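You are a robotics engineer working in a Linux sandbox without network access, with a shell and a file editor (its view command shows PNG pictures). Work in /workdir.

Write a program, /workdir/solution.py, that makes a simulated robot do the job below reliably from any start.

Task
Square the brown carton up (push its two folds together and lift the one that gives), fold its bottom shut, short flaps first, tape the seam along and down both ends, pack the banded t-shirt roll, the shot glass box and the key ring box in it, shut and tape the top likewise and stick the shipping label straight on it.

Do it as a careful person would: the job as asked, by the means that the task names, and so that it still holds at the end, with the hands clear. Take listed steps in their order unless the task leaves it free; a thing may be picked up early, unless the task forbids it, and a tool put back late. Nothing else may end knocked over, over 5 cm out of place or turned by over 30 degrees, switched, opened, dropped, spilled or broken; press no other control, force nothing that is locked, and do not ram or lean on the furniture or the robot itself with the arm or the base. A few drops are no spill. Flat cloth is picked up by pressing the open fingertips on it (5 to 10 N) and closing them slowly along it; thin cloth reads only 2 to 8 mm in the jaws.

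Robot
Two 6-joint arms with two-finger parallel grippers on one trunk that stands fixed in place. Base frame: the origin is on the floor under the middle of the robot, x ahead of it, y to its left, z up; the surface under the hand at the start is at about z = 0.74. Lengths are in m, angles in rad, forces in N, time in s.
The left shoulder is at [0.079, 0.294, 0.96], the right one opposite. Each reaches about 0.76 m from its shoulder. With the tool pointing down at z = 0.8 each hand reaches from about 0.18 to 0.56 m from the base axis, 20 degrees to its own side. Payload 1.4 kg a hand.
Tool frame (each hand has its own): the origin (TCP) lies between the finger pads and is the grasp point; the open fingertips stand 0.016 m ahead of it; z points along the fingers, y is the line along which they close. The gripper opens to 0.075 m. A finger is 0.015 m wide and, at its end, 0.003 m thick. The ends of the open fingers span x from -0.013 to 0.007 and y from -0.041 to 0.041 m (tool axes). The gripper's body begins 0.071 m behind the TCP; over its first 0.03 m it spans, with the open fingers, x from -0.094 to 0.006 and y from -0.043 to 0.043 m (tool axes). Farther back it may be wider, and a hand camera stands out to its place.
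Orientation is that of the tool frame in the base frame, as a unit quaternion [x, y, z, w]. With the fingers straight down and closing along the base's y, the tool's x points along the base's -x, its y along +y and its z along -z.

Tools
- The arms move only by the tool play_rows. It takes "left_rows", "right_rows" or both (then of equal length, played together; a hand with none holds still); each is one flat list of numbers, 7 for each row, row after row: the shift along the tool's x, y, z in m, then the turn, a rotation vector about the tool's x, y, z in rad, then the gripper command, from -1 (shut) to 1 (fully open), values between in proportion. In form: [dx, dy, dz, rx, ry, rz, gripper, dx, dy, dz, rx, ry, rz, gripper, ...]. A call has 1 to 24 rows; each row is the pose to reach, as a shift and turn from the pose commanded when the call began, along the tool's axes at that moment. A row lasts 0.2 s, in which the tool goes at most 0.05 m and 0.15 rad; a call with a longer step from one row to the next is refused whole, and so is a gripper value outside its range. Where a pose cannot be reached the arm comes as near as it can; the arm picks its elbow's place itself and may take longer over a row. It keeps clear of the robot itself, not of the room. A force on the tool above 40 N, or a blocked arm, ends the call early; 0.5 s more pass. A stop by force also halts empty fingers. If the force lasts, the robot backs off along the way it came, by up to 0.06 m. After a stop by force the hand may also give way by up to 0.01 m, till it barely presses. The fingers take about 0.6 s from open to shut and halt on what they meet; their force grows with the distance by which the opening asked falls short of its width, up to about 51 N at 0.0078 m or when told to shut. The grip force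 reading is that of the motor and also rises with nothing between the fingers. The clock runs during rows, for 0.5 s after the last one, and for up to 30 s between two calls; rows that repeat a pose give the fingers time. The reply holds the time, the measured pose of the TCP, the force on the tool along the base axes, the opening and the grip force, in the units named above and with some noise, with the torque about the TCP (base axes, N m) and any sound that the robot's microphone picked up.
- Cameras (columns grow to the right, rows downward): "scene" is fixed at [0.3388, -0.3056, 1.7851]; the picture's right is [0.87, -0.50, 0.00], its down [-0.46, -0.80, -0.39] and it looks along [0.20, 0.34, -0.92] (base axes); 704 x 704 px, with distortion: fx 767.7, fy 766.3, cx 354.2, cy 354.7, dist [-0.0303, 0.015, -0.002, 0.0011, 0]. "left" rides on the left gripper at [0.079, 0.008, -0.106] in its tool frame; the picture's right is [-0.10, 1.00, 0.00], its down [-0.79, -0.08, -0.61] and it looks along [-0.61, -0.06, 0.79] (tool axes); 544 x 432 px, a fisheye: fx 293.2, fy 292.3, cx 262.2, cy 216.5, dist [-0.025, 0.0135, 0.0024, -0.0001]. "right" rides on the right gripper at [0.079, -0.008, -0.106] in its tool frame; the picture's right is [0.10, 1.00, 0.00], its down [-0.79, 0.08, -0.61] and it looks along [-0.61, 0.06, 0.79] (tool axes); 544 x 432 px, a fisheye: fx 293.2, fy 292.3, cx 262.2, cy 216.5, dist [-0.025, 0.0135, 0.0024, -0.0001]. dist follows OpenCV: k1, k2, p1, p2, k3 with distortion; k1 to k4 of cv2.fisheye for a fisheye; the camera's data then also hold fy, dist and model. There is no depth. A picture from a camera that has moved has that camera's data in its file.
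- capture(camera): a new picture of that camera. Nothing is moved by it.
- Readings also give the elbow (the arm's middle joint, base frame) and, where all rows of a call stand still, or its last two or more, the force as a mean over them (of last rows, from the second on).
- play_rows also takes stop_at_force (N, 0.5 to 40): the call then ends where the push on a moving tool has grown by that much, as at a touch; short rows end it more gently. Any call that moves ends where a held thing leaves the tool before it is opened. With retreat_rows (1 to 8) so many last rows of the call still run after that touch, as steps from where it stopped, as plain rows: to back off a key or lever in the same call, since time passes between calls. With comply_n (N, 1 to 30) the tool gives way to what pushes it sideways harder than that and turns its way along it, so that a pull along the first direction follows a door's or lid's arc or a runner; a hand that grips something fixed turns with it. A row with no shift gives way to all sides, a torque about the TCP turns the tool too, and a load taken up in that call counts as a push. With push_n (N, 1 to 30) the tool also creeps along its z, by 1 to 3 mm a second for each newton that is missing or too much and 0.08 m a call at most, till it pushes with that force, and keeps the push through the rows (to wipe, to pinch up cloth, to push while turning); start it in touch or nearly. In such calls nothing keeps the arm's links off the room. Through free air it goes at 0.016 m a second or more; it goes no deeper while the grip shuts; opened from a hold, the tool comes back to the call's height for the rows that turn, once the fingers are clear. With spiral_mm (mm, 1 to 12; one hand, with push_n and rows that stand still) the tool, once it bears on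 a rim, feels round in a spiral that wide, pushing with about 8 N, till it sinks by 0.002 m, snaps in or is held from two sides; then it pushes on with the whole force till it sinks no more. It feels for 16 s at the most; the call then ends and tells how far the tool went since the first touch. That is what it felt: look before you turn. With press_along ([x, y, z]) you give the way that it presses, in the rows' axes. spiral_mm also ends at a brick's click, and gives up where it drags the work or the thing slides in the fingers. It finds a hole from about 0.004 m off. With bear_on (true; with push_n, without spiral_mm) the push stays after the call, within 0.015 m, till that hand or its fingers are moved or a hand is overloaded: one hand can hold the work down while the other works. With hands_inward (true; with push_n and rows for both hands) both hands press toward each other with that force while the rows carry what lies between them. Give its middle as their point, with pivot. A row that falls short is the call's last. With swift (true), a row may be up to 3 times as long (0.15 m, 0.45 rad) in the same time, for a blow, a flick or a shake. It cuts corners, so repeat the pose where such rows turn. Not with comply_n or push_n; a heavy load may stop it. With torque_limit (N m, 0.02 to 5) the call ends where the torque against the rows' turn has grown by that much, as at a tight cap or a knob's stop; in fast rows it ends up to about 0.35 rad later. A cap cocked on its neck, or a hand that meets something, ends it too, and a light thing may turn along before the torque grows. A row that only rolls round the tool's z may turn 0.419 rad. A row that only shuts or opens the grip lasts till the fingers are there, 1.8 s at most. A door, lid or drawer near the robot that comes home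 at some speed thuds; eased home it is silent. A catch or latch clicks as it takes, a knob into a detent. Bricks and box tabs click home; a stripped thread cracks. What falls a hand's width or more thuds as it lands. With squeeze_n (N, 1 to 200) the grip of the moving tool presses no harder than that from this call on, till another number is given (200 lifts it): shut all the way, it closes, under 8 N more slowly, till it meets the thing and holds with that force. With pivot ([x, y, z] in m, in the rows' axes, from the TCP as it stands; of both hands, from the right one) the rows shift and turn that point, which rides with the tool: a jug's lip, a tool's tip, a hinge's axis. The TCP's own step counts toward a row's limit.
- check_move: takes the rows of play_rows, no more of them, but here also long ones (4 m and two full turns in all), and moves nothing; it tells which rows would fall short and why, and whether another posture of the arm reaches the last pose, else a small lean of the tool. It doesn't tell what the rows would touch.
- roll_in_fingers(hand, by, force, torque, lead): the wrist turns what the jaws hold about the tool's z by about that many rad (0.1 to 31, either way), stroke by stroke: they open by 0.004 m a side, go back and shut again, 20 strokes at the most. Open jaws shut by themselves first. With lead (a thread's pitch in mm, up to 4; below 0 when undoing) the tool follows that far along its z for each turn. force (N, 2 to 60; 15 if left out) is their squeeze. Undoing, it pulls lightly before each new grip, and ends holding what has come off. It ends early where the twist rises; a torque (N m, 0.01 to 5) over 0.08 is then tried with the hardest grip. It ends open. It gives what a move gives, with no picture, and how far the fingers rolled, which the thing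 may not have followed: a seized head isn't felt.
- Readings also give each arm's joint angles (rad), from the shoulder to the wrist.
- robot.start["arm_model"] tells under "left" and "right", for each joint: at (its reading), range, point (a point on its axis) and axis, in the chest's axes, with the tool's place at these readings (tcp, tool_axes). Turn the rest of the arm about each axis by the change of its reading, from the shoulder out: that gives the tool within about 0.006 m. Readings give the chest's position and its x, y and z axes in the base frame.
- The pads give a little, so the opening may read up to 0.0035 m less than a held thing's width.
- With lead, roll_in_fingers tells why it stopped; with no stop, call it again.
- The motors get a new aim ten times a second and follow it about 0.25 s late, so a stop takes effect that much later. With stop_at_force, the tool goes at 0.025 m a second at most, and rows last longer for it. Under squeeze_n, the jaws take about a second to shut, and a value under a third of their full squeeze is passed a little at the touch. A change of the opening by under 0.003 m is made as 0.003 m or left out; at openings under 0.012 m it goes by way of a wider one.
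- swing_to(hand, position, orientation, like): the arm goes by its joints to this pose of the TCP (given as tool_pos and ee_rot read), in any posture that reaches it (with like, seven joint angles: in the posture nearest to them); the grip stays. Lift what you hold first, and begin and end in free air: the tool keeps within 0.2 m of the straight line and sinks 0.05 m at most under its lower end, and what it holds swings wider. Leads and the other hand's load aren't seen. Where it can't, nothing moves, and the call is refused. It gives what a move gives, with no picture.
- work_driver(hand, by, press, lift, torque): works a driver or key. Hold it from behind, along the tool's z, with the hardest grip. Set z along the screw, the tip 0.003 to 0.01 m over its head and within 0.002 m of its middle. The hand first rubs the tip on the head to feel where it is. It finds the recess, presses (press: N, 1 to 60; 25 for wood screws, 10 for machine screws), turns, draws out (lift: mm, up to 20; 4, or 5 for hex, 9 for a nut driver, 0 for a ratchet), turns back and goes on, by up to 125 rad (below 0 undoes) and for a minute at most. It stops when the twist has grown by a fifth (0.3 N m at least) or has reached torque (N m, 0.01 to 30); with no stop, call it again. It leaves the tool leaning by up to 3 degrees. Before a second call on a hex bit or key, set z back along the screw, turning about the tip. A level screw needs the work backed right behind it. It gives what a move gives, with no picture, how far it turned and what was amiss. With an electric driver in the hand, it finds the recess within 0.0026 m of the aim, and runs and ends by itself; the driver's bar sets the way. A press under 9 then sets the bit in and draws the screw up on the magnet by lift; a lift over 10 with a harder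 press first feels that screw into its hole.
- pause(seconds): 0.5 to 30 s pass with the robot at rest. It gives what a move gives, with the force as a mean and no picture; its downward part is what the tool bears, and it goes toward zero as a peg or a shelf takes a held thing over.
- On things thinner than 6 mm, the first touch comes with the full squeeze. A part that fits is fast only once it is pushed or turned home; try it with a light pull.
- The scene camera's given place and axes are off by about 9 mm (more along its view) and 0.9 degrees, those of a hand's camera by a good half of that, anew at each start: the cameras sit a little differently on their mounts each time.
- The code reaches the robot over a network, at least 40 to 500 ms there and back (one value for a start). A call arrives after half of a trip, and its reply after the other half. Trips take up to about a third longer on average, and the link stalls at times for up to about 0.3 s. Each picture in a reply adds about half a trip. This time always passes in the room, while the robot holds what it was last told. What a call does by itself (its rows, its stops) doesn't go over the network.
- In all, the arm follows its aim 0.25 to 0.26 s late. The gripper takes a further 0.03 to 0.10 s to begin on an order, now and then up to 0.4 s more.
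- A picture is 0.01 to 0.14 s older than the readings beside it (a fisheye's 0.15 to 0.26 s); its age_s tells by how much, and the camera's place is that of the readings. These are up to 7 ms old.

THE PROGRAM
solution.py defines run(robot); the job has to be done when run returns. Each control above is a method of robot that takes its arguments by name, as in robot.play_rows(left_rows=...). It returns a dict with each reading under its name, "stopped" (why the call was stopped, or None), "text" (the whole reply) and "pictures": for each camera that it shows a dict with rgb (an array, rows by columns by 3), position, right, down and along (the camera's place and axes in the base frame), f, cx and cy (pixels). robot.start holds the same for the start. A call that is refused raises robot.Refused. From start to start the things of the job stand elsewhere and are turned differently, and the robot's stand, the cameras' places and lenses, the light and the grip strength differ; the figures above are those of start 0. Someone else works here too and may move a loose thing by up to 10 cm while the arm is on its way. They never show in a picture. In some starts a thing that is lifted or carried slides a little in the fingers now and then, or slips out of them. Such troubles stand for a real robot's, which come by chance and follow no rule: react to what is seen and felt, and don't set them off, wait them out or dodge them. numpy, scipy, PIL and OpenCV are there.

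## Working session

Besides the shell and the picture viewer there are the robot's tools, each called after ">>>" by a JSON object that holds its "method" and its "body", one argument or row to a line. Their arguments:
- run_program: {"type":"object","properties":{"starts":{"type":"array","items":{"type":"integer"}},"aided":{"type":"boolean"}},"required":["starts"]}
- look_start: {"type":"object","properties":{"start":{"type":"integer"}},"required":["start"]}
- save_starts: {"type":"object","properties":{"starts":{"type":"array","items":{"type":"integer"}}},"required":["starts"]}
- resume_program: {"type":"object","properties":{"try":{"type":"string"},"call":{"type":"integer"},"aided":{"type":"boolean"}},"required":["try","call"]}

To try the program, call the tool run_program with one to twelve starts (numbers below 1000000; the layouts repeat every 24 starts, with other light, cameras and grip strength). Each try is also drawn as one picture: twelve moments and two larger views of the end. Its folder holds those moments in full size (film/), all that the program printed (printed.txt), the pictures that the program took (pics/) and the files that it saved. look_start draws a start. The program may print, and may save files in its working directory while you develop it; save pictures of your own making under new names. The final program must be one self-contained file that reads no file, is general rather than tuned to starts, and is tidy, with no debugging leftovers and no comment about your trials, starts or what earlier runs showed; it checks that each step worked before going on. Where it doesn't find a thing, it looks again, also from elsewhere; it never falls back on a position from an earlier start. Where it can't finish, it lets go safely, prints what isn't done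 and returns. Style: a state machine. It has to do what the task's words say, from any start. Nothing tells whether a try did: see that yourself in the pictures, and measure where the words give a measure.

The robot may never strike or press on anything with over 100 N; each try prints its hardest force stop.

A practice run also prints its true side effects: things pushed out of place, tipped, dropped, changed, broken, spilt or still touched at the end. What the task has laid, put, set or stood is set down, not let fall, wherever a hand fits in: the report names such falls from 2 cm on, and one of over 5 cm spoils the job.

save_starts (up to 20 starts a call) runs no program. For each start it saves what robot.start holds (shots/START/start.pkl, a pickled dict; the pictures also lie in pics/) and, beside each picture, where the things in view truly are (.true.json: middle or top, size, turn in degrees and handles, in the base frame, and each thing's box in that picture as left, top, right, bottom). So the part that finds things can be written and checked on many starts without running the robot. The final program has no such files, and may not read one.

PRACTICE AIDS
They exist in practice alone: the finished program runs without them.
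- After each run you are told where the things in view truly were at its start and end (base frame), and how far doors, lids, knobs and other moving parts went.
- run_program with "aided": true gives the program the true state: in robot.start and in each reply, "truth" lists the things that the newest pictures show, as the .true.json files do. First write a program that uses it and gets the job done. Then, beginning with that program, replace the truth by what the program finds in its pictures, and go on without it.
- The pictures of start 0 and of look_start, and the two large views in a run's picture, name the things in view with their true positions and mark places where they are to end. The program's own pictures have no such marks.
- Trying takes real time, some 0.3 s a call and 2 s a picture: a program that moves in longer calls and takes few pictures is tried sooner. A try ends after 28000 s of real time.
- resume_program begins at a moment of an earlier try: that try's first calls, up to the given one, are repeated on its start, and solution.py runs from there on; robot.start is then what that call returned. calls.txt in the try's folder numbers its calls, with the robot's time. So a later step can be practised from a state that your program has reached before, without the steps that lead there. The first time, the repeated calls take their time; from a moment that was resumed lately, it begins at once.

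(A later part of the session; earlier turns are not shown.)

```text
Not done: fold and tape the bottom; pack the goods; fold and tape the top; put the tape gun back; stick the label on

start 382: the program ran to its end; ended at 1120 s after 559 calls; force stops 2, the hardest at 40 N; side effects: none; picture: runs/141_start382/film.png
truly, at the start (base frame, m): banded t-shirt roll middle [0.267, 0.275, 0.76], turned 89.0 degrees; brown carton inside top [0.472, 0.141, 0.818], turned -113.0 degrees; shot glass box middle [0.496, -0.223, 0.762], turned -95.0 degrees; key ring box middle [0.357, -0.139, 0.753], turned -72.0 degrees; shipping label middle [0.595, -0.177, 0.815], turned -110.0 degrees; brown carton front bottom flap middle [0.431, 0.158, 0.742], turned to 0.0 degrees (shut 90.0, open 0.0); brown carton left bottom flap middle [0.446, 0.184, 0.748], turned to 0.0 degrees (shut 90.0, open 0.0); silicone wrap middle [0.422, -0.398, 0.772], turned -90.0 degrees; brown carton back bottom flap middle [0.373, 0.02, 0.751], turned to 0.0 degrees (shut 90.0, open 0.0); silicone wrap middle [0.422, -0.315, 0.772], turned -90.0 degrees; brown carton left wall middle [0.525, 0.151, 0.748], turned to 2.0 degrees (shut 90.0, open 0.0); brown carton right bottom flap middle [0.365, -0.009, 0.744], turned to -0.0 degrees (shut 90.0, open 0.0); brown carton back wall middle [0.455, -0.015, 0.751], turned to 178.0 degrees (shut 90.0, open 0.0); silicone wrap middle [0.505, -0.398, 0.772], turned -90.0 degrees; oven rack middle [0.482, -0.54, 0.799], turned -90.0 degrees; brown carton right wall middle [0.443, -0.043, 0.744], turned to 2.0 degrees (shut 90.0, open 0.0)
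truly, at the end (base frame, m): brown carton middle [0.381, 0.073, 0.792], turned 28.0 degrees; shipping label middle [0.41, 0.024, 0.845], turned -61.0 degrees; silicone wrap middle [0.422, -0.398, 0.772], turned -90.0 degrees; silicone wrap middle [0.422, -0.315, 0.772], turned -90.0 degrees; folded printed t-shirt middle [0.338, 0.566, 0.792], turned -90.0 degrees; folded printed t-shirt middle [0.344, 0.56, 0.771], turned -89.0 degrees; folded printed t-shirt middle [0.347, 0.564, 0.75], turned -91.0 degrees; silicone wrap middle [0.505, -0.398, 0.772], turned -90.0 degrees; silicone wrap middle [0.505, -0.315, 0.772], turned -90.0 degrees; oven rack middle [0.482, -0.54, 0.799], turned -90.0 degrees; white shot glass middle [0.417, -0.676, 0.78], turned -90.0 degrees; brown carton front top flap middle [0.399, 0.039, 0.843], turned to 90.2 degrees (shut 90.0, open 0.0); brown carton left top flap middle [0.357, -0.027, 0.839], turned to 89.9 degrees (shut 90.0, open 0.0); brown carton left wall middle [0.323, -0.046, 0.792], turned to 89.6 degrees (shut 90.0, open 0.0); brown carton back top flap middle [0.436, -0.029, 0.843], turned to 90.1 degrees (shut 90.0, open 0.0); brown carton back wall middle [0.454, -0.062, 0.792], turned to 90.4 degrees (shut 90.0, open 0.0)
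truly, parts that move: brown carton front bottom flap turns from 90 (shut) to 0 (open) degrees: 0 at the start, -9.8 to 90.3 on the way, 90 at the end; brown carton left bottom flap turns from 90 (shut) to 0 (open) degrees: 0 at the start, -2.3 to 96.1 on the way, 89.7 at the end; brown carton back bottom flap turns from 90 (shut) to 0 (open) degrees: 0 at the start, -10.7 to 90.3 on the way, 90 at the end; brown carton left wall turns from 90 (shut) to 0 (open) degrees: 2 at the start, 2 to 135 on the way, 89.6 at the end; brown carton right bottom flap turns from 90 (shut) to 0 (open) degrees: -0 at the start, -0 to 93.9 on the way, 89.7 at the end; brown carton back wall turns from 90 (shut) to 0 (open) degrees: 178 at the start, 45 to 178 on the way, 90.4 at the end; brown carton right wall turns from 90 (shut) to 0 (open) degrees: 2 at the start, 2 to 135 on the way, 89.6 at the end; brown carton right top flap turns from 90 (shut) to 0 (open) degrees: -0 at the start, -1.5 to 95.4 on the way, 89.9 at the end
park: stopped in row 4 (right hand): the force on the tool passed its limit at 40 N (the readings are from after the stop); the commanded pose is now the measured one
label: stopped in row 4 (left hand): the force on the tool passed its limit at 40 N (the readings are from after the stop); the commanded pose is now the measured one

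start 383: the program ran to its end; ended at 1452 s after 535 calls; force stops 0; side effects: none; picture: runs/141_start383/film.png
truly, at the start (base frame, m): banded t-shirt roll middle [0.37, 0.351, 0.76], turned 17.0 degrees; brown carton inside top [0.496, 0.154, 0.818], turned -105.0 degrees; shot glass box middle [0.292, -0.109, 0.762], turned -66.0 degrees; key ring box middle [0.47, -0.163, 0.753], turned -14.0 degrees; shipping label middle [0.599, -0.224, 0.815], turned -92.0 degrees; silicone wrap middle [0.422, -0.398, 0.772], turned -90.0 degrees; brown carton left bottom flap middle [0.464, 0.193, 0.748], turned to 0.0 degrees (shut 90.0, open 0.0); brown carton front bottom flap middle [0.453, 0.165, 0.742], turned to 0.0 degrees (shut 90.0, open 0.0); silicone wrap middle [0.422, -0.315, 0.772], turned -90.0 degrees; brown carton back bottom flap middle [0.414, 0.02, 0.751], turned to 0.0 degrees (shut 90.0, open 0.0); brown carton left wall middle [0.546, 0.172, 0.748], turned to 2.0 degrees (shut 90.0, open 0.0); silicone wrap middle [0.505, -0.398, 0.772], turned -90.0 degrees; brown carton right bottom flap middle [0.411, -0.01, 0.744], turned to -0.0 degrees (shut 90.0, open 0.0); oven rack middle [0.482, -0.54, 0.799], turned -90.0 degrees; silicone wrap middle [0.505, -0.315, 0.772], turned -90.0 degrees; brown carton back wall middle [0.5, -0.002, 0.751], turned to 178.0 degrees (shut 90.0, open 0.0)
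truly, at the end (base frame, m): brown carton middle [0.387, 0.072, 0.792], turned 28.0 degrees; shipping label middle [0.414, 0.024, 0.845], turned -62.0 degrees; silicone wrap middle [0.422, -0.398, 0.772], turned -90.0 degrees; folded printed t-shirt middle [0.338, 0.566, 0.792], turned -90.0 degrees; silicone wrap middle [0.422, -0.315, 0.772], turned -90.0 degrees; folded printed t-shirt middle [0.344, 0.56, 0.771], turned -89.0 degrees; folded printed t-shirt middle [0.347, 0.564, 0.75], turned -91.0 degrees; silicone wrap middle [0.505, -0.398, 0.772], turned -90.0 degrees; silicone wrap middle [0.505, -0.315, 0.772], turned -90.0 degrees; oven rack middle [0.482, -0.54, 0.799], turned -90.0 degrees; white shot glass middle [0.417, -0.676, 0.78], turned -90.0 degrees; brown carton front top flap middle [0.404, 0.038, 0.843], turned to 90.2 degrees (shut 90.0, open 0.0); brown carton left top flap middle [0.362, -0.028, 0.839], turned to 89.9 degrees (shut 90.0, open 0.0); brown carton left wall middle [0.328, -0.046, 0.792], turned to 89.5 degrees (shut 90.0, open 0.0); brown carton back top flap middle [0.441, -0.03, 0.843], turned to 90.1 degrees (shut 90.0, open 0.0); brown carton back wall middle [0.459, -0.064, 0.792], turned to 90.5 degrees (shut 90.0, open 0.0)
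truly, parts that move: brown carton left bottom flap turns from 90 (shut) to 0 (open) degrees: 0 at the start, -2.1 to 97.4 on the way, 89.7 at the end; brown carton front bottom flap turns from 90 (shut) to 0 (open) degrees: 0 at the start, -7.8 to 90.3 on the way, 90 at the end; brown carton back bottom flap turns from 90 (shut) to 0 (open) degrees: 0 at the start, -6.5 to 90.3 on the way, 90 at the end; brown carton left wall turns from 90 (shut) to 0 (open) degrees: 2 at the start, 2 to 135 on the way, 89.5 at the end; brown carton right bottom flap turns from 90 (shut) to 0 (open) degrees: -0 at the start, -0.1 to 93.7 on the way, 89.7 at the end; brown carton back wall turns from 90 (shut) to 0 (open) degrees: 178 at the start, 45 to 178 on the way, 90.5 at the end; brown carton right wall turns from 90 (shut) to 0 (open) degrees: 2 at the start, 2 to 135 on the way, 89.5 at the end; brown carton right top flap turns from 90 (shut) to 0 (open) degrees: -0 at the start, -2.2 to 95.8 on the way, 89.9 at the end

start 384: the program ran to its end; ended at 1568 s after 536 calls; force stops 0; side effects: none; picture: runs/141_start384/film.png
truly, at the start (base frame, m): banded t-shirt roll middle [0.368, 0.309, 0.76], turned 27.0 degrees; brown carton inside top [0.519, 0.143, 0.818], turned -118.0 degrees; shot glass box middle [0.532, -0.226, 0.762], turned -144.0 degrees; key ring box middle [0.298, -0.115, 0.753], turned 166.0 degrees; shipping label middle [0.698, -0.099, 0.815], turned -119.0 degrees; silicone wrap middle [0.472, -0.398, 0.772], turned -90.0 degrees; silicone wrap middle [0.472, -0.315, 0.772], turned -90.0 degrees; brown carton back bottom flap middle [0.41, 0.031, 0.751], turned to 0.0 degrees (shut 90.0, open 0.0); brown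 carton right bottom flap middle [0.4, 0.003, 0.744], turned to -0.0 degrees (shut 90.0, open 0.0); brown carton front bottom flap middle [0.48, 0.164, 0.742], turned to 0.0 degrees (shut 90.0, open 0.0); brown carton left bottom flap middle [0.498, 0.189, 0.748], turned to 0.0 degrees (shut 90.0, open 0.0); silicone wrap middle [0.555, -0.398, 0.772], turned -90.0 degrees; oven rack middle [0.532, -0.54, 0.799], turned -90.0 degrees; white shot glass middle [0.467, -0.676, 0.78], turned -90.0 degrees; silicone wrap middle [0.555, -0.315, 0.772], turned -90.0 degrees; brown carton back wall middle [0.489, -0.01, 0.751], turned to 178.0 degrees (shut 90.0, open 0.0)
truly, at the end (base frame, m): brown carton middle [0.377, 0.069, 0.792], turned 28.0 degrees; shipping label middle [0.408, 0.026, 0.845], turned -61.0 degrees; folded printed t-shirt middle [0.388, 0.566, 0.792], turned -90.0 degrees; silicone wrap middle [0.472, -0.398, 0.772], turned -90.0 degrees; folded printed t-shirt middle [0.394, 0.56, 0.771], turned -89.0 degrees; silicone wrap middle [0.472, -0.315, 0.772], turned -90.0 degrees; folded printed t-shirt middle [0.397, 0.564, 0.75], turned -91.0 degrees; silicone wrap middle [0.555, -0.398, 0.772], turned -90.0 degrees; silicone wrap middle [0.555, -0.315, 0.772], turned -90.0 degrees; oven rack middle [0.532, -0.54, 0.799], turned -90.0 degrees; brown carton left top flap middle [0.353, -0.031, 0.839], turned to 89.9 degrees (shut 90.0, open 0.0); brown carton left wall middle [0.32, -0.049, 0.792], turned to 89.7 degrees (shut 90.0, open 0.0); brown carton front top flap middle [0.395, 0.036, 0.843], turned to 90.2 degrees (shut 90.0, open 0.0); white shot glass middle [0.467, -0.676, 0.78], turned -90.0 degrees; brown carton back top flap middle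 [0.432, -0.032, 0.843], turned to 90.1 degrees (shut 90.0, open 0.0); brown carton back wall middle [0.45, -0.066, 0.792], turned to 90.3 degrees (shut 90.0, open 0.0)
truly, parts that move: brown carton back bottom flap turns from 90 (shut) to 0 (open) degrees: 0 at the start, -6.1 to 90.3 on the way, 90 at the end; brown carton right bottom flap turns from 90 (shut) to 0 (open) degrees: -0 at the start, -2.3 to 92.6 on the way, 89.7 at the end; brown carton front bottom flap turns from 90 (shut) to 0 (open) degrees: 0 at the start, -7.1 to 90.3 on the way, 90 at the end; brown carton left bottom flap turns from 90 (shut) to 0 (open) degrees: 0 at the start, 0 to 98 on the way, 89.7 at the end; brown carton back wall turns from 90 (shut) to 0 (open) degrees: 178 at the start, 45 to 178 on the way, 90.3 at the end; brown carton right wall turns from 90 (shut) to 0 (open) degrees: 2 at the start, 2 to 135 on the way, 89.7 at the end; brown carton right top flap turns from 90 (shut) to 0 (open) degrees: -0 at the start, -0.1 to 97.3 on the way, 89.9 at the end; brown carton back top flap turns from 90 (shut) to 0 (open) degrees: 0 at the start, -1.9 to 90.3 on the way, 90.1 at the end

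start 385: the program ran to its end; ended at 1169 s after 562 calls; force stops 0; side effects: none; picture: runs/141_start385/film.png
truly, at the start (base frame, m): banded t-shirt roll middle [0.426, 0.371, 0.76], turned 81.0 degrees; brown carton inside top [0.511, 0.166, 0.818], turned -107.0 degrees; shot glass box middle [0.591, -0.169, 0.762], turned -99.0 degrees; key ring box middle [0.406, -0.133, 0.753], turned -25.0 degrees; shipping label middle [0.681, -0.152, 0.815], turned -90.0 degrees; brown carton left bottom flap middle [0.481, 0.206, 0.748], turned to 0.0 degrees (shut 90.0, open 0.0); brown carton front bottom flap middle [0.468, 0.179, 0.742], turned to 0.0 degrees (shut 90.0, open 0.0); silicone wrap middle [0.472, -0.348, 0.772], turned -90.0 degrees; brown carton back bottom flap middle [0.424, 0.036, 0.751], turned to 0.0 degrees (shut 90.0, open 0.0); brown carton left wall middle [0.562, 0.181, 0.748], turned to 2.0 degrees (shut 90.0, open 0.0); silicone wrap middle [0.472, -0.265, 0.772], turned -90.0 degrees; brown carton right bottom flap middle [0.419, 0.006, 0.744], turned to -0.0 degrees (shut 90.0, open 0.0); white shot glass middle [0.467, -0.626, 0.78], turned -90.0 degrees; oven rack middle [0.532, -0.49, 0.799], turned -90.0 degrees; silicone wrap middle [0.555, -0.348, 0.772], turned -90.0 degrees; brown carton back wall middle [0.509, 0.009, 0.751], turned to 178.0 degrees (shut 90.0, open 0.0)
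truly, at the end (base frame, m): brown carton middle [0.381, 0.077, 0.792], turned 28.0 degrees; shipping label middle [0.406, 0.027, 0.845], turned -62.0 degrees; silicone wrap middle [0.472, -0.348, 0.772], turned -90.0 degrees; silicone wrap middle [0.472, -0.265, 0.772], turned -90.0 degrees; folded printed t-shirt middle [0.388, 0.616, 0.792], turned -90.0 degrees; folded printed t-shirt middle [0.394, 0.61, 0.771], turned -89.0 degrees; silicone wrap middle [0.555, -0.348, 0.772], turned -90.0 degrees; folded printed t-shirt middle [0.397, 0.614, 0.75], turned -91.0 degrees; oven rack middle [0.532, -0.49, 0.799], turned -90.0 degrees; white shot glass middle [0.467, -0.626, 0.78], turned -90.0 degrees; silicone wrap middle [0.555, -0.265, 0.772], turned -90.0 degrees; brown carton front top flap middle [0.399, 0.043, 0.843], turned to 90.2 degrees (shut 90.0, open 0.0); brown carton left top flap middle [0.356, -0.023, 0.839], turned to 89.9 degrees (shut 90.0, open 0.0); brown carton left wall middle [0.322, -0.041, 0.792], turned to 89.8 degrees (shut 90.0, open 0.0); brown carton back top flap middle [0.435, -0.025, 0.843], turned to 90.1 degrees (shut 90.0, open 0.0); brown carton back wall middle [0.452, -0.059, 0.792], turned to 90.2 degrees (shut 90.0, open 0.0)
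truly, parts that move: brown carton left bottom flap turns from 90 (shut) to 0 (open) degrees: 0 at the start, 0 to 94.7 on the way, 89.7 at the end; brown carton front bottom flap turns from 90 (shut) to 0 (open) degrees: 0 at the start, -8.4 to 90.3 on the way, 90 at the end; brown carton back bottom flap turns from 90 (shut) to 0 (open) degrees: 0 at the start, -6.2 to 90.3 on the way, 90 at the end; brown carton left wall turns from 90 (shut) to 0 (open) degrees: 2 at the start, 2 to 135 on the way, 89.8 at the end; brown carton right bottom flap turns from 90 (shut) to 0 (open) degrees: -0 at the start, -1 to 95 on the way, 89.7 at the end; brown carton back wall turns from 90 (shut) to 0 (open) degrees: 178 at the start, 45 to 178 on the way, 90.2 at the end; brown carton right wall turns from 90 (shut) to 0 (open) degrees: 2 at the start, 2 to 135 on the way, 89.8 at the end; brown carton back top flap turns from 90 (shut) to 0 (open) degrees: 0 at the start, -2 to 90.3 on the way, 90.1 at the end

start 386: the program ran to its end; ended at 1243 s after 535 calls; force stops 0; side effects: none; picture: runs/141_start386/film.png
truly, at the start (base frame, m): banded t-shirt roll middle [0.31, 0.284, 0.76], turned -67.0 degrees; brown carton inside top [0.416, 0.046, 0.818], turned -74.0 degrees; shot glass box middle [0.509, -0.247, 0.762], turned 134.0 degrees; key ring box middle [0.267, -0.152, 0.753], turned 75.0 degrees; shipping label middle [0.649, -0.244, 0.815], turned -104.0 degrees; brown carton left bottom flap middle [0.369, 0.064, 0.748], turned to 0.0 degrees (shut 90.0, open 0.0); brown carton back bottom flap middle [0.416, -0.11, 0.751], turned to 0.0 degrees (shut 90.0, open 0.0); brown carton front bottom flap middle [0.374, 0.034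, 0.742], turned to 0.0 degrees (shut 90.0, open 0.0); brown carton left wall middle [0.45, 0.088, 0.748], turned to 2.0 degrees (shut 90.0, open 0.0); silicone wrap middle [0.422, -0.365, 0.772], turned -90.0 degrees; brown carton back wall middle [0.501, -0.085, 0.751], turned to 178.0 degrees (shut 90.0, open 0.0); brown carton left top flap middle [0.532, 0.112, 0.748], turned to 0.0 degrees (shut 90.0, open 0.0); silicone wrap middle [0.505, -0.365, 0.772], turned -90.0 degrees; brown carton front top flap middle [0.544, 0.084, 0.742], turned to 0.0 degrees (shut 90.0, open 0.0); silicone wrap middle [0.422, -0.448, 0.772], turned -90.0 degrees; brown carton back top flap middle [0.587, -0.06, 0.751], turned to 0.0 degrees (shut 90.0, open 0.0)
truly, at the end (base frame, m): brown carton middle [0.378, 0.067, 0.792], turned 30.0 degrees; shipping label middle [0.408, 0.017, 0.845], turned -60.0 degrees; folded printed t-shirt middle [0.338, 0.516, 0.792], turned -90.0 degrees; folded printed t-shirt middle [0.344, 0.51, 0.771], turned -89.0 degrees; silicone wrap middle [0.422, -0.365, 0.772], turned -90.0 degrees; folded printed t-shirt middle [0.347, 0.514, 0.75], turned -91.0 degrees; silicone wrap middle [0.422, -0.448, 0.772], turned -90.0 degrees; silicone wrap middle [0.505, -0.365, 0.772], turned -90.0 degrees; silicone wrap middle [0.505, -0.448, 0.772], turned -90.0 degrees; oven rack middle [0.482, -0.59, 0.799], turned -90.0 degrees; brown carton front top flap middle [0.397, 0.033, 0.843], turned to 90.2 degrees (shut 90.0, open 0.0); brown carton left wall middle [0.324, -0.053, 0.792], turned to 89.5 degrees (shut 90.0, open 0.0); brown carton left top flap middle [0.357, -0.034, 0.839], turned to 89.9 degrees (shut 90.0, open 0.0); brown carton back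 top flap middle [0.436, -0.033, 0.843], turned to 90.0 degrees (shut 90.0, open 0.0); brown carton right top flap middle [0.476, 0.034, 0.839], turned to 89.9 degrees (shut 90.0, open 0.0); brown carton back wall middle [0.455, -0.066, 0.792], turned to 90.5 degrees (shut 90.0, open 0.0)
truly, parts that move: brown carton left bottom flap turns from 90 (shut) to 0 (open) degrees: 0 at the start, -2 to 97.9 on the way, 89.7 at the end; brown carton back bottom flap turns from 90 (shut) to 0 (open) degrees: 0 at the start, -9.1 to 90.3 on the way, 90 at the end; brown carton front bottom flap turns from 90 (shut) to 0 (open) degrees: 0 at the start, -7.6 to 90.3 on the way, 90 at the end; brown carton left wall turns from 90 (shut) to 0 (open) degrees: 2 at the start, 2 to 135 on the way, 89.5 at the end; brown carton back wall turns from 90 (shut) to 0 (open) degrees: 178 at the start, 45 to 178 on the way, 90.5 at the end; brown carton left top flap turns from 90 (shut) to 0 (open) degrees: 0 at the start, 0 to 92.9 on the way, 89.9 at the end; brown carton front top flap turns from 90 (shut) to 0 (open) degrees: 0 at the start, -0.1 to 90.3 on the way, 90.2 at the end; brown carton back top flap turns from 90 (shut) to 0 (open) degrees: 0 at the start, -2.5 to 90.3 on the way, 90 at the end

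start 387: the program ran to its end; ended at 696 s after 266 calls; force stops 0; side effects: none; picture: runs/141_start387/film.png
truly, at the start (base frame, m): banded t-shirt roll middle [0.341, 0.232, 0.76], turned -50.0 degrees; brown carton inside top [0.455, 0.008, 0.818], turned -82.0 degrees; shot glass box middle [0.315, -0.15, 0.762], turned 37.0 degrees; key ring box middle [0.55, -0.323, 0.753], turned 132.0 degrees; shipping label middle [0.696, -0.292, 0.815], turned -102.0 degrees; brown carton left bottom flap middle [0.411, 0.032, 0.748], turned to 0.0 degrees (shut 90.0, open 0.0); brown carton front bottom flap middle [0.411, 0.002, 0.742], turned to 0.0 degrees (shut 90.0, open 0.0); brown carton left wall middle [0.495, 0.045, 0.748], turned to 2.0 degrees (shut 90.0, open 0.0); brown carton left top flap middle [0.579, 0.057, 0.748], turned to 0.0 degrees (shut 90.0, open 0.0); silicone wrap middle [0.472, -0.498, 0.772], turned -90.0 degrees; brown carton back bottom flap middle [0.433, -0.146, 0.751], turned to 0.0 degrees (shut 90.0, open 0.0); silicone wrap middle [0.472, -0.415, 0.772], turned -90.0 degrees; brown carton front top flap middle [0.587, 0.028, 0.742], turned to 0.0 degrees (shut 90.0, open 0.0); brown carton right bottom flap middle [0.442, -0.176, 0.744], turned to -0.0 degrees (shut 90.0, open 0.0); brown carton back wall middle [0.521, -0.133, 0.751], turned to 178.0 degrees (shut 90.0, open 0.0); silicone wrap middle [0.555, -0.498, 0.772], turned -90.0 degrees
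truly, at the end (base frame, m): brown carton middle [0.309, 0.086, 0.866], turned -106.0 degrees; banded t-shirt roll middle [0.303, 0.298, 0.76], turned 0.0 degrees; brown carton inside top [0.382, 0.064, 0.911], turned -106.0 degrees; shot glass box middle [0.262, -0.339, 0.762], turned -15.0 degrees; key ring box middle [0.322, -0.413, 0.753], turned -134.0 degrees; shipping label middle [0.696, -0.292, 0.815], turned -102.0 degrees; brown carton left bottom flap middle [0.401, 0.135, 0.938], turned to 49.8 degrees (shut 90.0, open 0.0); brown carton front bottom flap middle [0.308, 0.086, 0.955], turned to -1.5 degrees (shut 90.0, open 0.0); brown carton left wall middle [0.411, 0.162, 0.866], turned to 86.6 degrees (shut 90.0, open 0.0); brown carton back bottom flap middle [0.454, 0.034, 0.955], turned to -1.5 degrees (shut 90.0, open 0.0); brown carton right bottom flap middle [0.36, -0.016, 0.939], turned to 47.6 degrees (shut 90.0, open 0.0); brown carton back wall middle [0.453, 0.034, 0.866], turned to 93.4 degrees (shut 90.0, open 0.0); brown carton left top flap middle [0.411, 0.162, 0.782], turned to 0.0 degrees (shut 90.0, open 0.0); brown carton right wall middle [0.351, -0.043, 0.866], turned to 86.6 degrees (shut 90.0, open 0.0); brown carton front top flap middle [0.309, 0.085, 0.778], turned to 0.5 degrees (shut 90.0, open 0.0); brown carton back top flap middle [0.453, 0.034, 0.778], turned to 1.1 degrees (shut 90.0, open 0.0)
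truly, parts that move: brown carton left bottom flap turns from 90 (shut) to 0 (open) degrees: 0 at the start, -1.4 to 96.8 on the way, 49.8 at the end; brown carton front bottom flap turns from 90 (shut) to 0 (open) degrees: 0 at the start, -7.3 to 0.1 on the way, -1.5 at the end; brown carton left wall turns from 90 (shut) to 0 (open) degrees: 2 at the start, 2 to 135 on the way, 86.6 at the end; brown carton left top flap turns from 90 (shut) to 0 (open) degrees: 0 at the start, 0 to 0 on the way, 0 at the end; brown carton back bottom flap turns from 90 (shut) to 0 (open) degrees: 0 at the start, -7.3 to 0.8 on the way, -1.5 at the end; brown carton front top flap turns from 90 (shut) to 0 (open) degrees: 0 at the start, -0.4 to 1.7 on the way, 0.5 at the end; brown carton right bottom flap turns from 90 (shut) to 0 (open) degrees: -0 at the start, -0 to 93 on the way, 47.6 at the end; brown carton back wall turns from 90 (shut) to 0 (open) degrees: 178 at the start, 45 to 178 on the way, 93.4 at the end
fold_short: a short flap has sprung back
fold_short: the flap is not in the jaws
fold_short: the flap is not in the jaws
fold_short: the flap is not in the jaws
fold_short: the flap is not in the jaws
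Not done: fold and tape the bottom; pack the goods; fold and tape the top; put the tape gun back; stick the label on

start 388: the program ran to its end; ended at 1385 s after 567 calls; force stops 0; side effects: none; picture: runs/141_start388/film.png
truly, at the start (base frame, m): banded t-shirt roll middle [0.435, 0.366, 0.76], turned 175.0 degrees; brown carton inside top [0.444, 0.1, 0.818], turned -61.0 degrees; shot glass box middle [0.583, -0.215, 0.762], turned -84.0 degrees; key ring box middle [0.385, -0.162, 0.753], turned 72.0 degrees; shipping label middle [0.712, -0.179, 0.815], turned -84.0 degrees; silicone wrap middle [0.472, -0.398, 0.772], turned -90.0 degrees; brown carton left bottom flap middle [0.394, 0.106, 0.748], turned to 0.0 degrees (shut 90.0, open 0.0); brown carton front bottom flap middle [0.406, 0.078, 0.742], turned to 0.0 degrees (shut 90.0, open 0.0); silicone wrap middle [0.472, -0.315, 0.772], turned -90.0 degrees; brown carton left wall middle [0.468, 0.148, 0.748], turned to 2.0 degrees (shut 90.0, open 0.0); silicone wrap middle [0.555, -0.398, 0.772], turned -90.0 degrees; white shot glass middle [0.467, -0.676, 0.78], turned -90.0 degrees; oven rack middle [0.532, -0.54, 0.799], turned -90.0 degrees; brown carton left top flap middle [0.542, 0.19, 0.748], turned to 0.0 degrees (shut 90.0, open 0.0); silicone wrap middle [0.555, -0.315, 0.772], turned -90.0 degrees; brown carton front top flap middle [0.561, 0.165, 0.742], turned to 0.0 degrees (shut 90.0, open 0.0)
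truly, at the end (base frame, m): brown carton middle [0.383, 0.072, 0.792], turned 29.0 degrees; shipping label middle [0.412, 0.025, 0.845], turned -61.0 degrees; silicone wrap middle [0.472, -0.398, 0.772], turned -90.0 degrees; folded printed t-shirt middle [0.388, 0.566, 0.792], turned -90.0 degrees; silicone wrap middle [0.472, -0.315, 0.772], turned -90.0 degrees; folded printed t-shirt middle [0.394, 0.56, 0.771], turned -89.0 degrees; folded printed t-shirt middle [0.397, 0.565, 0.75], turned -91.0 degrees; silicone wrap middle [0.555, -0.398, 0.772], turned -90.0 degrees; silicone wrap middle [0.555, -0.315, 0.772], turned -90.0 degrees; oven rack middle [0.532, -0.54, 0.799], turned -90.0 degrees; brown carton front top flap middle [0.401, 0.038, 0.843], turned to 90.2 degrees (shut 90.0, open 0.0); brown carton left top flap middle [0.359, -0.028, 0.839], turned to 89.9 degrees (shut 90.0, open 0.0); brown carton left wall middle [0.326, -0.047, 0.792], turned to 89.8 degrees (shut 90.0, open 0.0); white shot glass middle [0.467, -0.676, 0.78], turned -90.0 degrees; brown carton back top flap middle [0.438, -0.029, 0.843], turned to 90.1 degrees (shut 90.0, open 0.0); brown carton back wall middle [0.457, -0.063, 0.792], turned to 90.2 degrees (shut 90.0, open 0.0)
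truly, parts that move: brown carton left bottom flap turns from 90 (shut) to 0 (open) degrees: 0 at the start, -3 to 97.7 on the way, 89.7 at the end; brown carton front bottom flap turns from 90 (shut) to 0 (open) degrees: 0 at the start, -7.5 to 90.3 on the way, 90 at the end; brown carton left wall turns from 90 (shut) to 0 (open) degrees: 2 at the start, 2 to 135 on the way, 89.8 at the end; brown carton left top flap turns from 90 (shut) to 0 (open) degrees: 0 at the start, -2.2 to 94.2 on the way, 89.9 at the end; brown carton front top flap turns from 90 (shut) to 0 (open) degrees: 0 at the start, -2.9 to 90.3 on the way, 90.2 at the end; brown carton back bottom flap turns from 90 (shut) to 0 (open) degrees: 0 at the start, -7 to 90.3 on the way, 90 at the end; brown carton right bottom flap turns from 90 (shut) to 0 (open) degrees: -0 at the start, -0.7 to 93.1 on the way, 89.7 at the end; brown carton back wall turns from 90 (shut) to 0 (open) degrees: 178 at the start, 45 to 178 on the way, 90.2 at the end

start 389: the program ran to its end; ended at 1187 s after 553 calls; force stops 0; side effects: none; picture: runs/141_start389/film.png
truly, at the start (base frame, m): banded t-shirt roll middle [0.305, 0.055, 0.76], turned -91.0 degrees; brown carton inside top [0.43, 0.189, 0.818], turned -86.0 degrees; shot glass box middle [0.469, -0.14, 0.762], turned -164.0 degrees; key ring box middle [0.297, -0.179, 0.753], turned -123.0 degrees; shipping label middle [0.622, -0.125, 0.815], turned -90.0 degrees; brown carton left bottom flap middle [0.387, 0.216, 0.748], turned to 0.0 degrees (shut 90.0, open 0.0); brown carton front bottom flap middle [0.385, 0.185, 0.742], turned to 0.0 degrees (shut 90.0, open 0.0); brown carton left wall middle [0.472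, 0.222, 0.748], turned to 2.0 degrees (shut 90.0, open 0.0); brown carton back bottom flap middle [0.397, 0.036, 0.751], turned to 0.0 degrees (shut 90.0, open 0.0); silicone wrap middle [0.422, -0.348, 0.772], turned -90.0 degrees; brown carton right bottom flap middle [0.403, 0.006, 0.744], turned to -0.0 degrees (shut 90.0, open 0.0); brown carton back wall middle [0.486, 0.043, 0.751], turned to 178.0 degrees (shut 90.0, open 0.0); brown carton left top flap middle [0.556, 0.229, 0.748], turned to 0.0 degrees (shut 90.0, open 0.0); brown carton front top flap middle [0.563, 0.199, 0.742], turned to 0.0 degrees (shut 90.0, open 0.0); silicone wrap middle [0.422, -0.265, 0.772], turned -90.0 degrees; white shot glass middle [0.417, -0.626, 0.78], turned -90.0 degrees
truly, at the end (base frame, m): brown carton middle [0.375, 0.066, 0.792], turned 30.0 degrees; shipping label middle [0.407, 0.023, 0.845], turned -59.0 degrees; silicone wrap middle [0.422, -0.348, 0.772], turned -90.0 degrees; silicone wrap middle [0.422, -0.265, 0.772], turned -90.0 degrees; folded printed t-shirt middle [0.338, 0.616, 0.792], turned -90.0 degrees; silicone wrap middle [0.505, -0.348, 0.772], turned -90.0 degrees; folded printed t-shirt middle [0.344, 0.61, 0.771], turned -89.0 degrees; oven rack middle [0.482, -0.49, 0.799], turned -90.0 degrees; silicone wrap middle [0.505, -0.265, 0.772], turned -90.0 degrees; folded printed t-shirt middle [0.347, 0.614, 0.75], turned -91.0 degrees; white shot glass middle [0.417, -0.626, 0.78], turned -90.0 degrees; brown carton left top flap middle [0.355, -0.034, 0.839], turned to 89.9 degrees (shut 90.0, open 0.0); brown carton left wall middle [0.322, -0.054, 0.792], turned to 89.7 degrees (shut 90.0, open 0.0); brown carton front top flap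 middle [0.395, 0.033, 0.843], turned to 90.2 degrees (shut 90.0, open 0.0); brown carton back top flap middle [0.434, -0.033, 0.843], turned to 90.1 degrees (shut 90.0, open 0.0); brown carton back wall middle [0.453, -0.066, 0.792], turned to 90.3 degrees (shut 90.0, open 0.0)
truly, parts that move: brown carton left bottom flap turns from 90 (shut) to 0 (open) degrees: 0 at the start, -1.7 to 94.7 on the way, 89.7 at the end; brown carton front bottom flap turns from 90 (shut) to 0 (open) degrees: 0 at the start, -4 to 90.3 on the way, 90 at the end; brown carton left wall turns from 90 (shut) to 0 (open) degrees: 2 at the start, 2 to 135 on the way, 89.7 at the end; brown carton back bottom flap turns from 90 (shut) to 0 (open) degrees: 0 at the start, -8.8 to 90.3 on the way, 90 at the end; brown carton right bottom flap turns from 90 (shut) to 0 (open) degrees: -0 at the start, -2.3 to 93.1 on the way, 89.7 at the end; brown carton back wall turns from 90 (shut) to 0 (open) degrees: 178 at the start, 45 to 178 on the way, 90.3 at the end; brown carton left top flap turns from 90 (shut) to 0 (open) degrees: 0 at the start, 0 to 94.7 on the way, 89.9 at the end; brown carton front top flap turns from 90 (shut) to 0 (open) degrees: 0 at the start, -1.8 to 90.3 on the way, 90.2 at the end
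square_up: the carton has not stayed square
pack: the key ring box is not in the jaws

start 390: the program ran to its end; ended at 1162 s after 563 calls; force stops 0; side effects: none; picture: runs/141_start390/film.png
truly, at the start (base frame, m): brown carton middle [0.447, 0.187, 0.742], turned -12.0 degrees; banded t-shirt roll middle [0.422, 0.402, 0.76], turned -89.0 degrees; brown carton inside top [0.438, 0.143, 0.818], turned -12.0 degrees; shot glass box middle [0.529, -0.164, 0.762], turned 93.0 degrees; key ring box middle [0.233, -0.015, 0.753], turned -16.0 degrees; shipping label middle [0.644, -0.137, 0.815], turned -82.0 degrees; brown carton left wall middle [0.418, 0.193, 0.748], turned to 2.0 degrees (shut 90.0, open 0.0); brown carton left top flap middle [0.436, 0.276, 0.748], turned to 0.0 degrees (shut 90.0, open 0.0); brown carton front top flap middle [0.466, 0.274, 0.742], turned to 0.0 degrees (shut 90.0, open 0.0); silicone wrap middle [0.422, -0.348, 0.772], turned -90.0 degrees; brown carton left bottom flap middle [0.4, 0.111, 0.748], turned to 0.0 degrees (shut 90.0, open 0.0); brown carton front bottom flap middle [0.428, 0.1, 0.742], turned to 0.0 degrees (shut 90.0, open 0.0); silicone wrap middle [0.422, -0.265, 0.772], turned -90.0 degrees; oven rack middle [0.482, -0.49, 0.799], turned -90.0 degrees; white shot glass middle [0.417, -0.626, 0.78], turned -90.0 degrees; silicone wrap middle [0.505, -0.348, 0.772], turned -90.0 degrees
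truly, at the end (base frame, m): brown carton middle [0.384, 0.078, 0.792], turned 29.0 degrees; shipping label middle [0.409, 0.031, 0.845], turned -61.0 degrees; silicone wrap middle [0.422, -0.348, 0.772], turned -90.0 degrees; silicone wrap middle [0.422, -0.265, 0.772], turned -90.0 degrees; folded printed t-shirt middle [0.338, 0.616, 0.792], turned -90.0 degrees; folded printed t-shirt middle [0.344, 0.61, 0.771], turned -89.0 degrees; silicone wrap middle [0.505, -0.348, 0.772], turned -90.0 degrees; oven rack middle [0.482, -0.49, 0.799], turned -90.0 degrees; folded printed t-shirt middle [0.347, 0.614, 0.75], turned -91.0 degrees; silicone wrap middle [0.505, -0.265, 0.772], turned -90.0 degrees; white shot glass middle [0.417, -0.626, 0.78], turned -90.0 degrees; brown carton front top flap middle [0.403, 0.044, 0.843], turned to 90.2 degrees (shut 90.0, open 0.0); brown carton left wall middle [0.328, -0.041, 0.792], turned to 89.7 degrees (shut 90.0, open 0.0); brown carton left top flap middle [0.361, -0.022, 0.839], turned to 89.9 degrees (shut 90.0, open 0.0); brown carton right top flap middle [0.482, 0.043, 0.839], turned to 89.9 degrees (shut 90.0, open 0.0); brown carton back top flap middle [0.44, -0.023, 0.843], turned to 90.1 degrees (shut 90.0, open 0.0)
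truly, parts that move: brown carton left wall turns from 90 (shut) to 0 (open) degrees: 2 at the start, 2 to 135 on the way, 89.7 at the end; brown carton left top flap turns from 90 (shut) to 0 (open) degrees: 0 at the start, 0 to 90 on the way, 89.9 at the end; brown carton front top flap turns from 90 (shut) to 0 (open) degrees: 0 at the start, -2.2 to 90.3 on the way, 90.2 at the end; brown carton left bottom flap turns from 90 (shut) to 0 (open) degrees: 0 at the start, -0.8 to 98.4 on the way, 89.7 at the end; brown carton front bottom flap turns from 90 (shut) to 0 (open) degrees: 0 at the start, -6.5 to 90.3 on the way, 90 at the end; brown carton back bottom flap turns from 90 (shut) to 0 (open) degrees: 0 at the start, -7.7 to 90.3 on the way, 90 at the end; brown carton right bottom flap turns from 90 (shut) to 0 (open) degrees: -0 at the start, -0.8 to 91.9 on the way, 89.7 at the end; brown carton back wall turns from 90 (shut) to 0 (open) degrees: 178 at the start, 45 to 178 on the way, 90.3 at the end
```

```bash
cd /workdir && cmp solution.py tmp/release_137.py && echo same; ls runs/141_start387/pics | grep png | tr '\n' ' '; echo; ls runs/141_start381/pics | grep png | tr '\n' ' '
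```

```text
same
000_left.png 000_right.png 000_scene.png 004_scene.png 010_left.png 013_left.png 017_left.png 021_left.png 025_left.png 028_left.png 032_left.png 035_left.png 042_right.png 046_right.png 049_right.png 053_right.png 057_right.png 060_right.png 064_right.png 067_right.png 070_scene.png 071_scene.png 075_left.png 077_left.png 081_right.png 082_scene.png 085_left.png 096_scene.png 099_right.png 110_scene.png 113_right.png 124_scene.png 138_scene.png 165_scene.png 179_scene.png 180_scene.png 183_left.png 184_scene.png 186_scene.png 198_scene.png 199_scene.png 200_scene.png 211_scene.png 224_scene.png 234_scene.png 235_scene.png 243_scene.png 244_scene.png 245_scene.png 258_scene.png 259_scene.png 260_scene.png 273_scene.png 274_scene.png 275_scene.png 288_scene.png 289_scene.png 290_scene.png 
000_left.png 000_right.png 000_scene.png 004_scene.png 010_left.png 014_left.png 018_left.png 022_left.png 026_left.png 029_left.png 034_left.png 037_left.png 044_right.png 048_right.png 052_right.png 056_right.png 060_right.png 063_right.png 068_right.png 071_right.png 074_scene.png 075_scene.png 079_left.png 081_left.png 085_right.png 088_scene.png 089_scene.png 092_right.png 103_scene.png 106_right.png 118_scene.png 132_scene.png 143_scene.png 154_scene.png 165_scene.png 176_scene.png 201_scene.png 214_scene.png 215_scene.png 218_left.png 219_scene.png 229_scene.png 231_left.png 245_scene.png 248_left.png 258_scene.png 259_scene.png 260_scene.png 272_scene.png 282_scene.png 291_scene.png 300_scene.png 301_scene.png 319_scene.png 320_scene.png 321_scene.png 322_scene.png 332_scene.png 341_scene.png 351_scene.png 354_left.png 368_scene.png 371_scene.png 374_left.png 376_left.png 378_left.png 380_left.png 382_left.png 384_left.png 386_left.png 388_left.png 390_left.png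 392_left.png 397_right.png 399_right.png 401_right.png 403_right.png 405_right.png 407_right.png 409_right.png 411_right.png 413_right.png 422_scene.png 425_scene.png 427_left.png 429_left.png 431_left.png 433_left.png 435_left.png 437_left.png 439_left.png 441_left.png 443_left.png 445_left.png 449_right.png 452_right.png 454_right.png 456_right.png 458_right.png 460_right.png 462_right.png 464_right.png 466_right.png 474_scene.png 477_scene.png 479_left.png 481_left.png 483_left.png 485_left.png 487_left.png 489_left.png 491_left.png 493_left.png 495_left.png 497_left.png 501_right.png 503_right.png 506_right.png 508_right.png 510_right.png 512_right.png 514_right.png 516_right.png 518_right.png 526_scene.png 529_scene.png 531_left.png 533_left.png 535_left.png 537_left.png 539_left.png 541_left.png 543_left.png 545_left.png 547_left.png 549_left.png 553_right.png 555_right.png 557_right.png 560_right.png 562_right.png 564_right.png 566_right.png 568_right.png 570_right.png 
```

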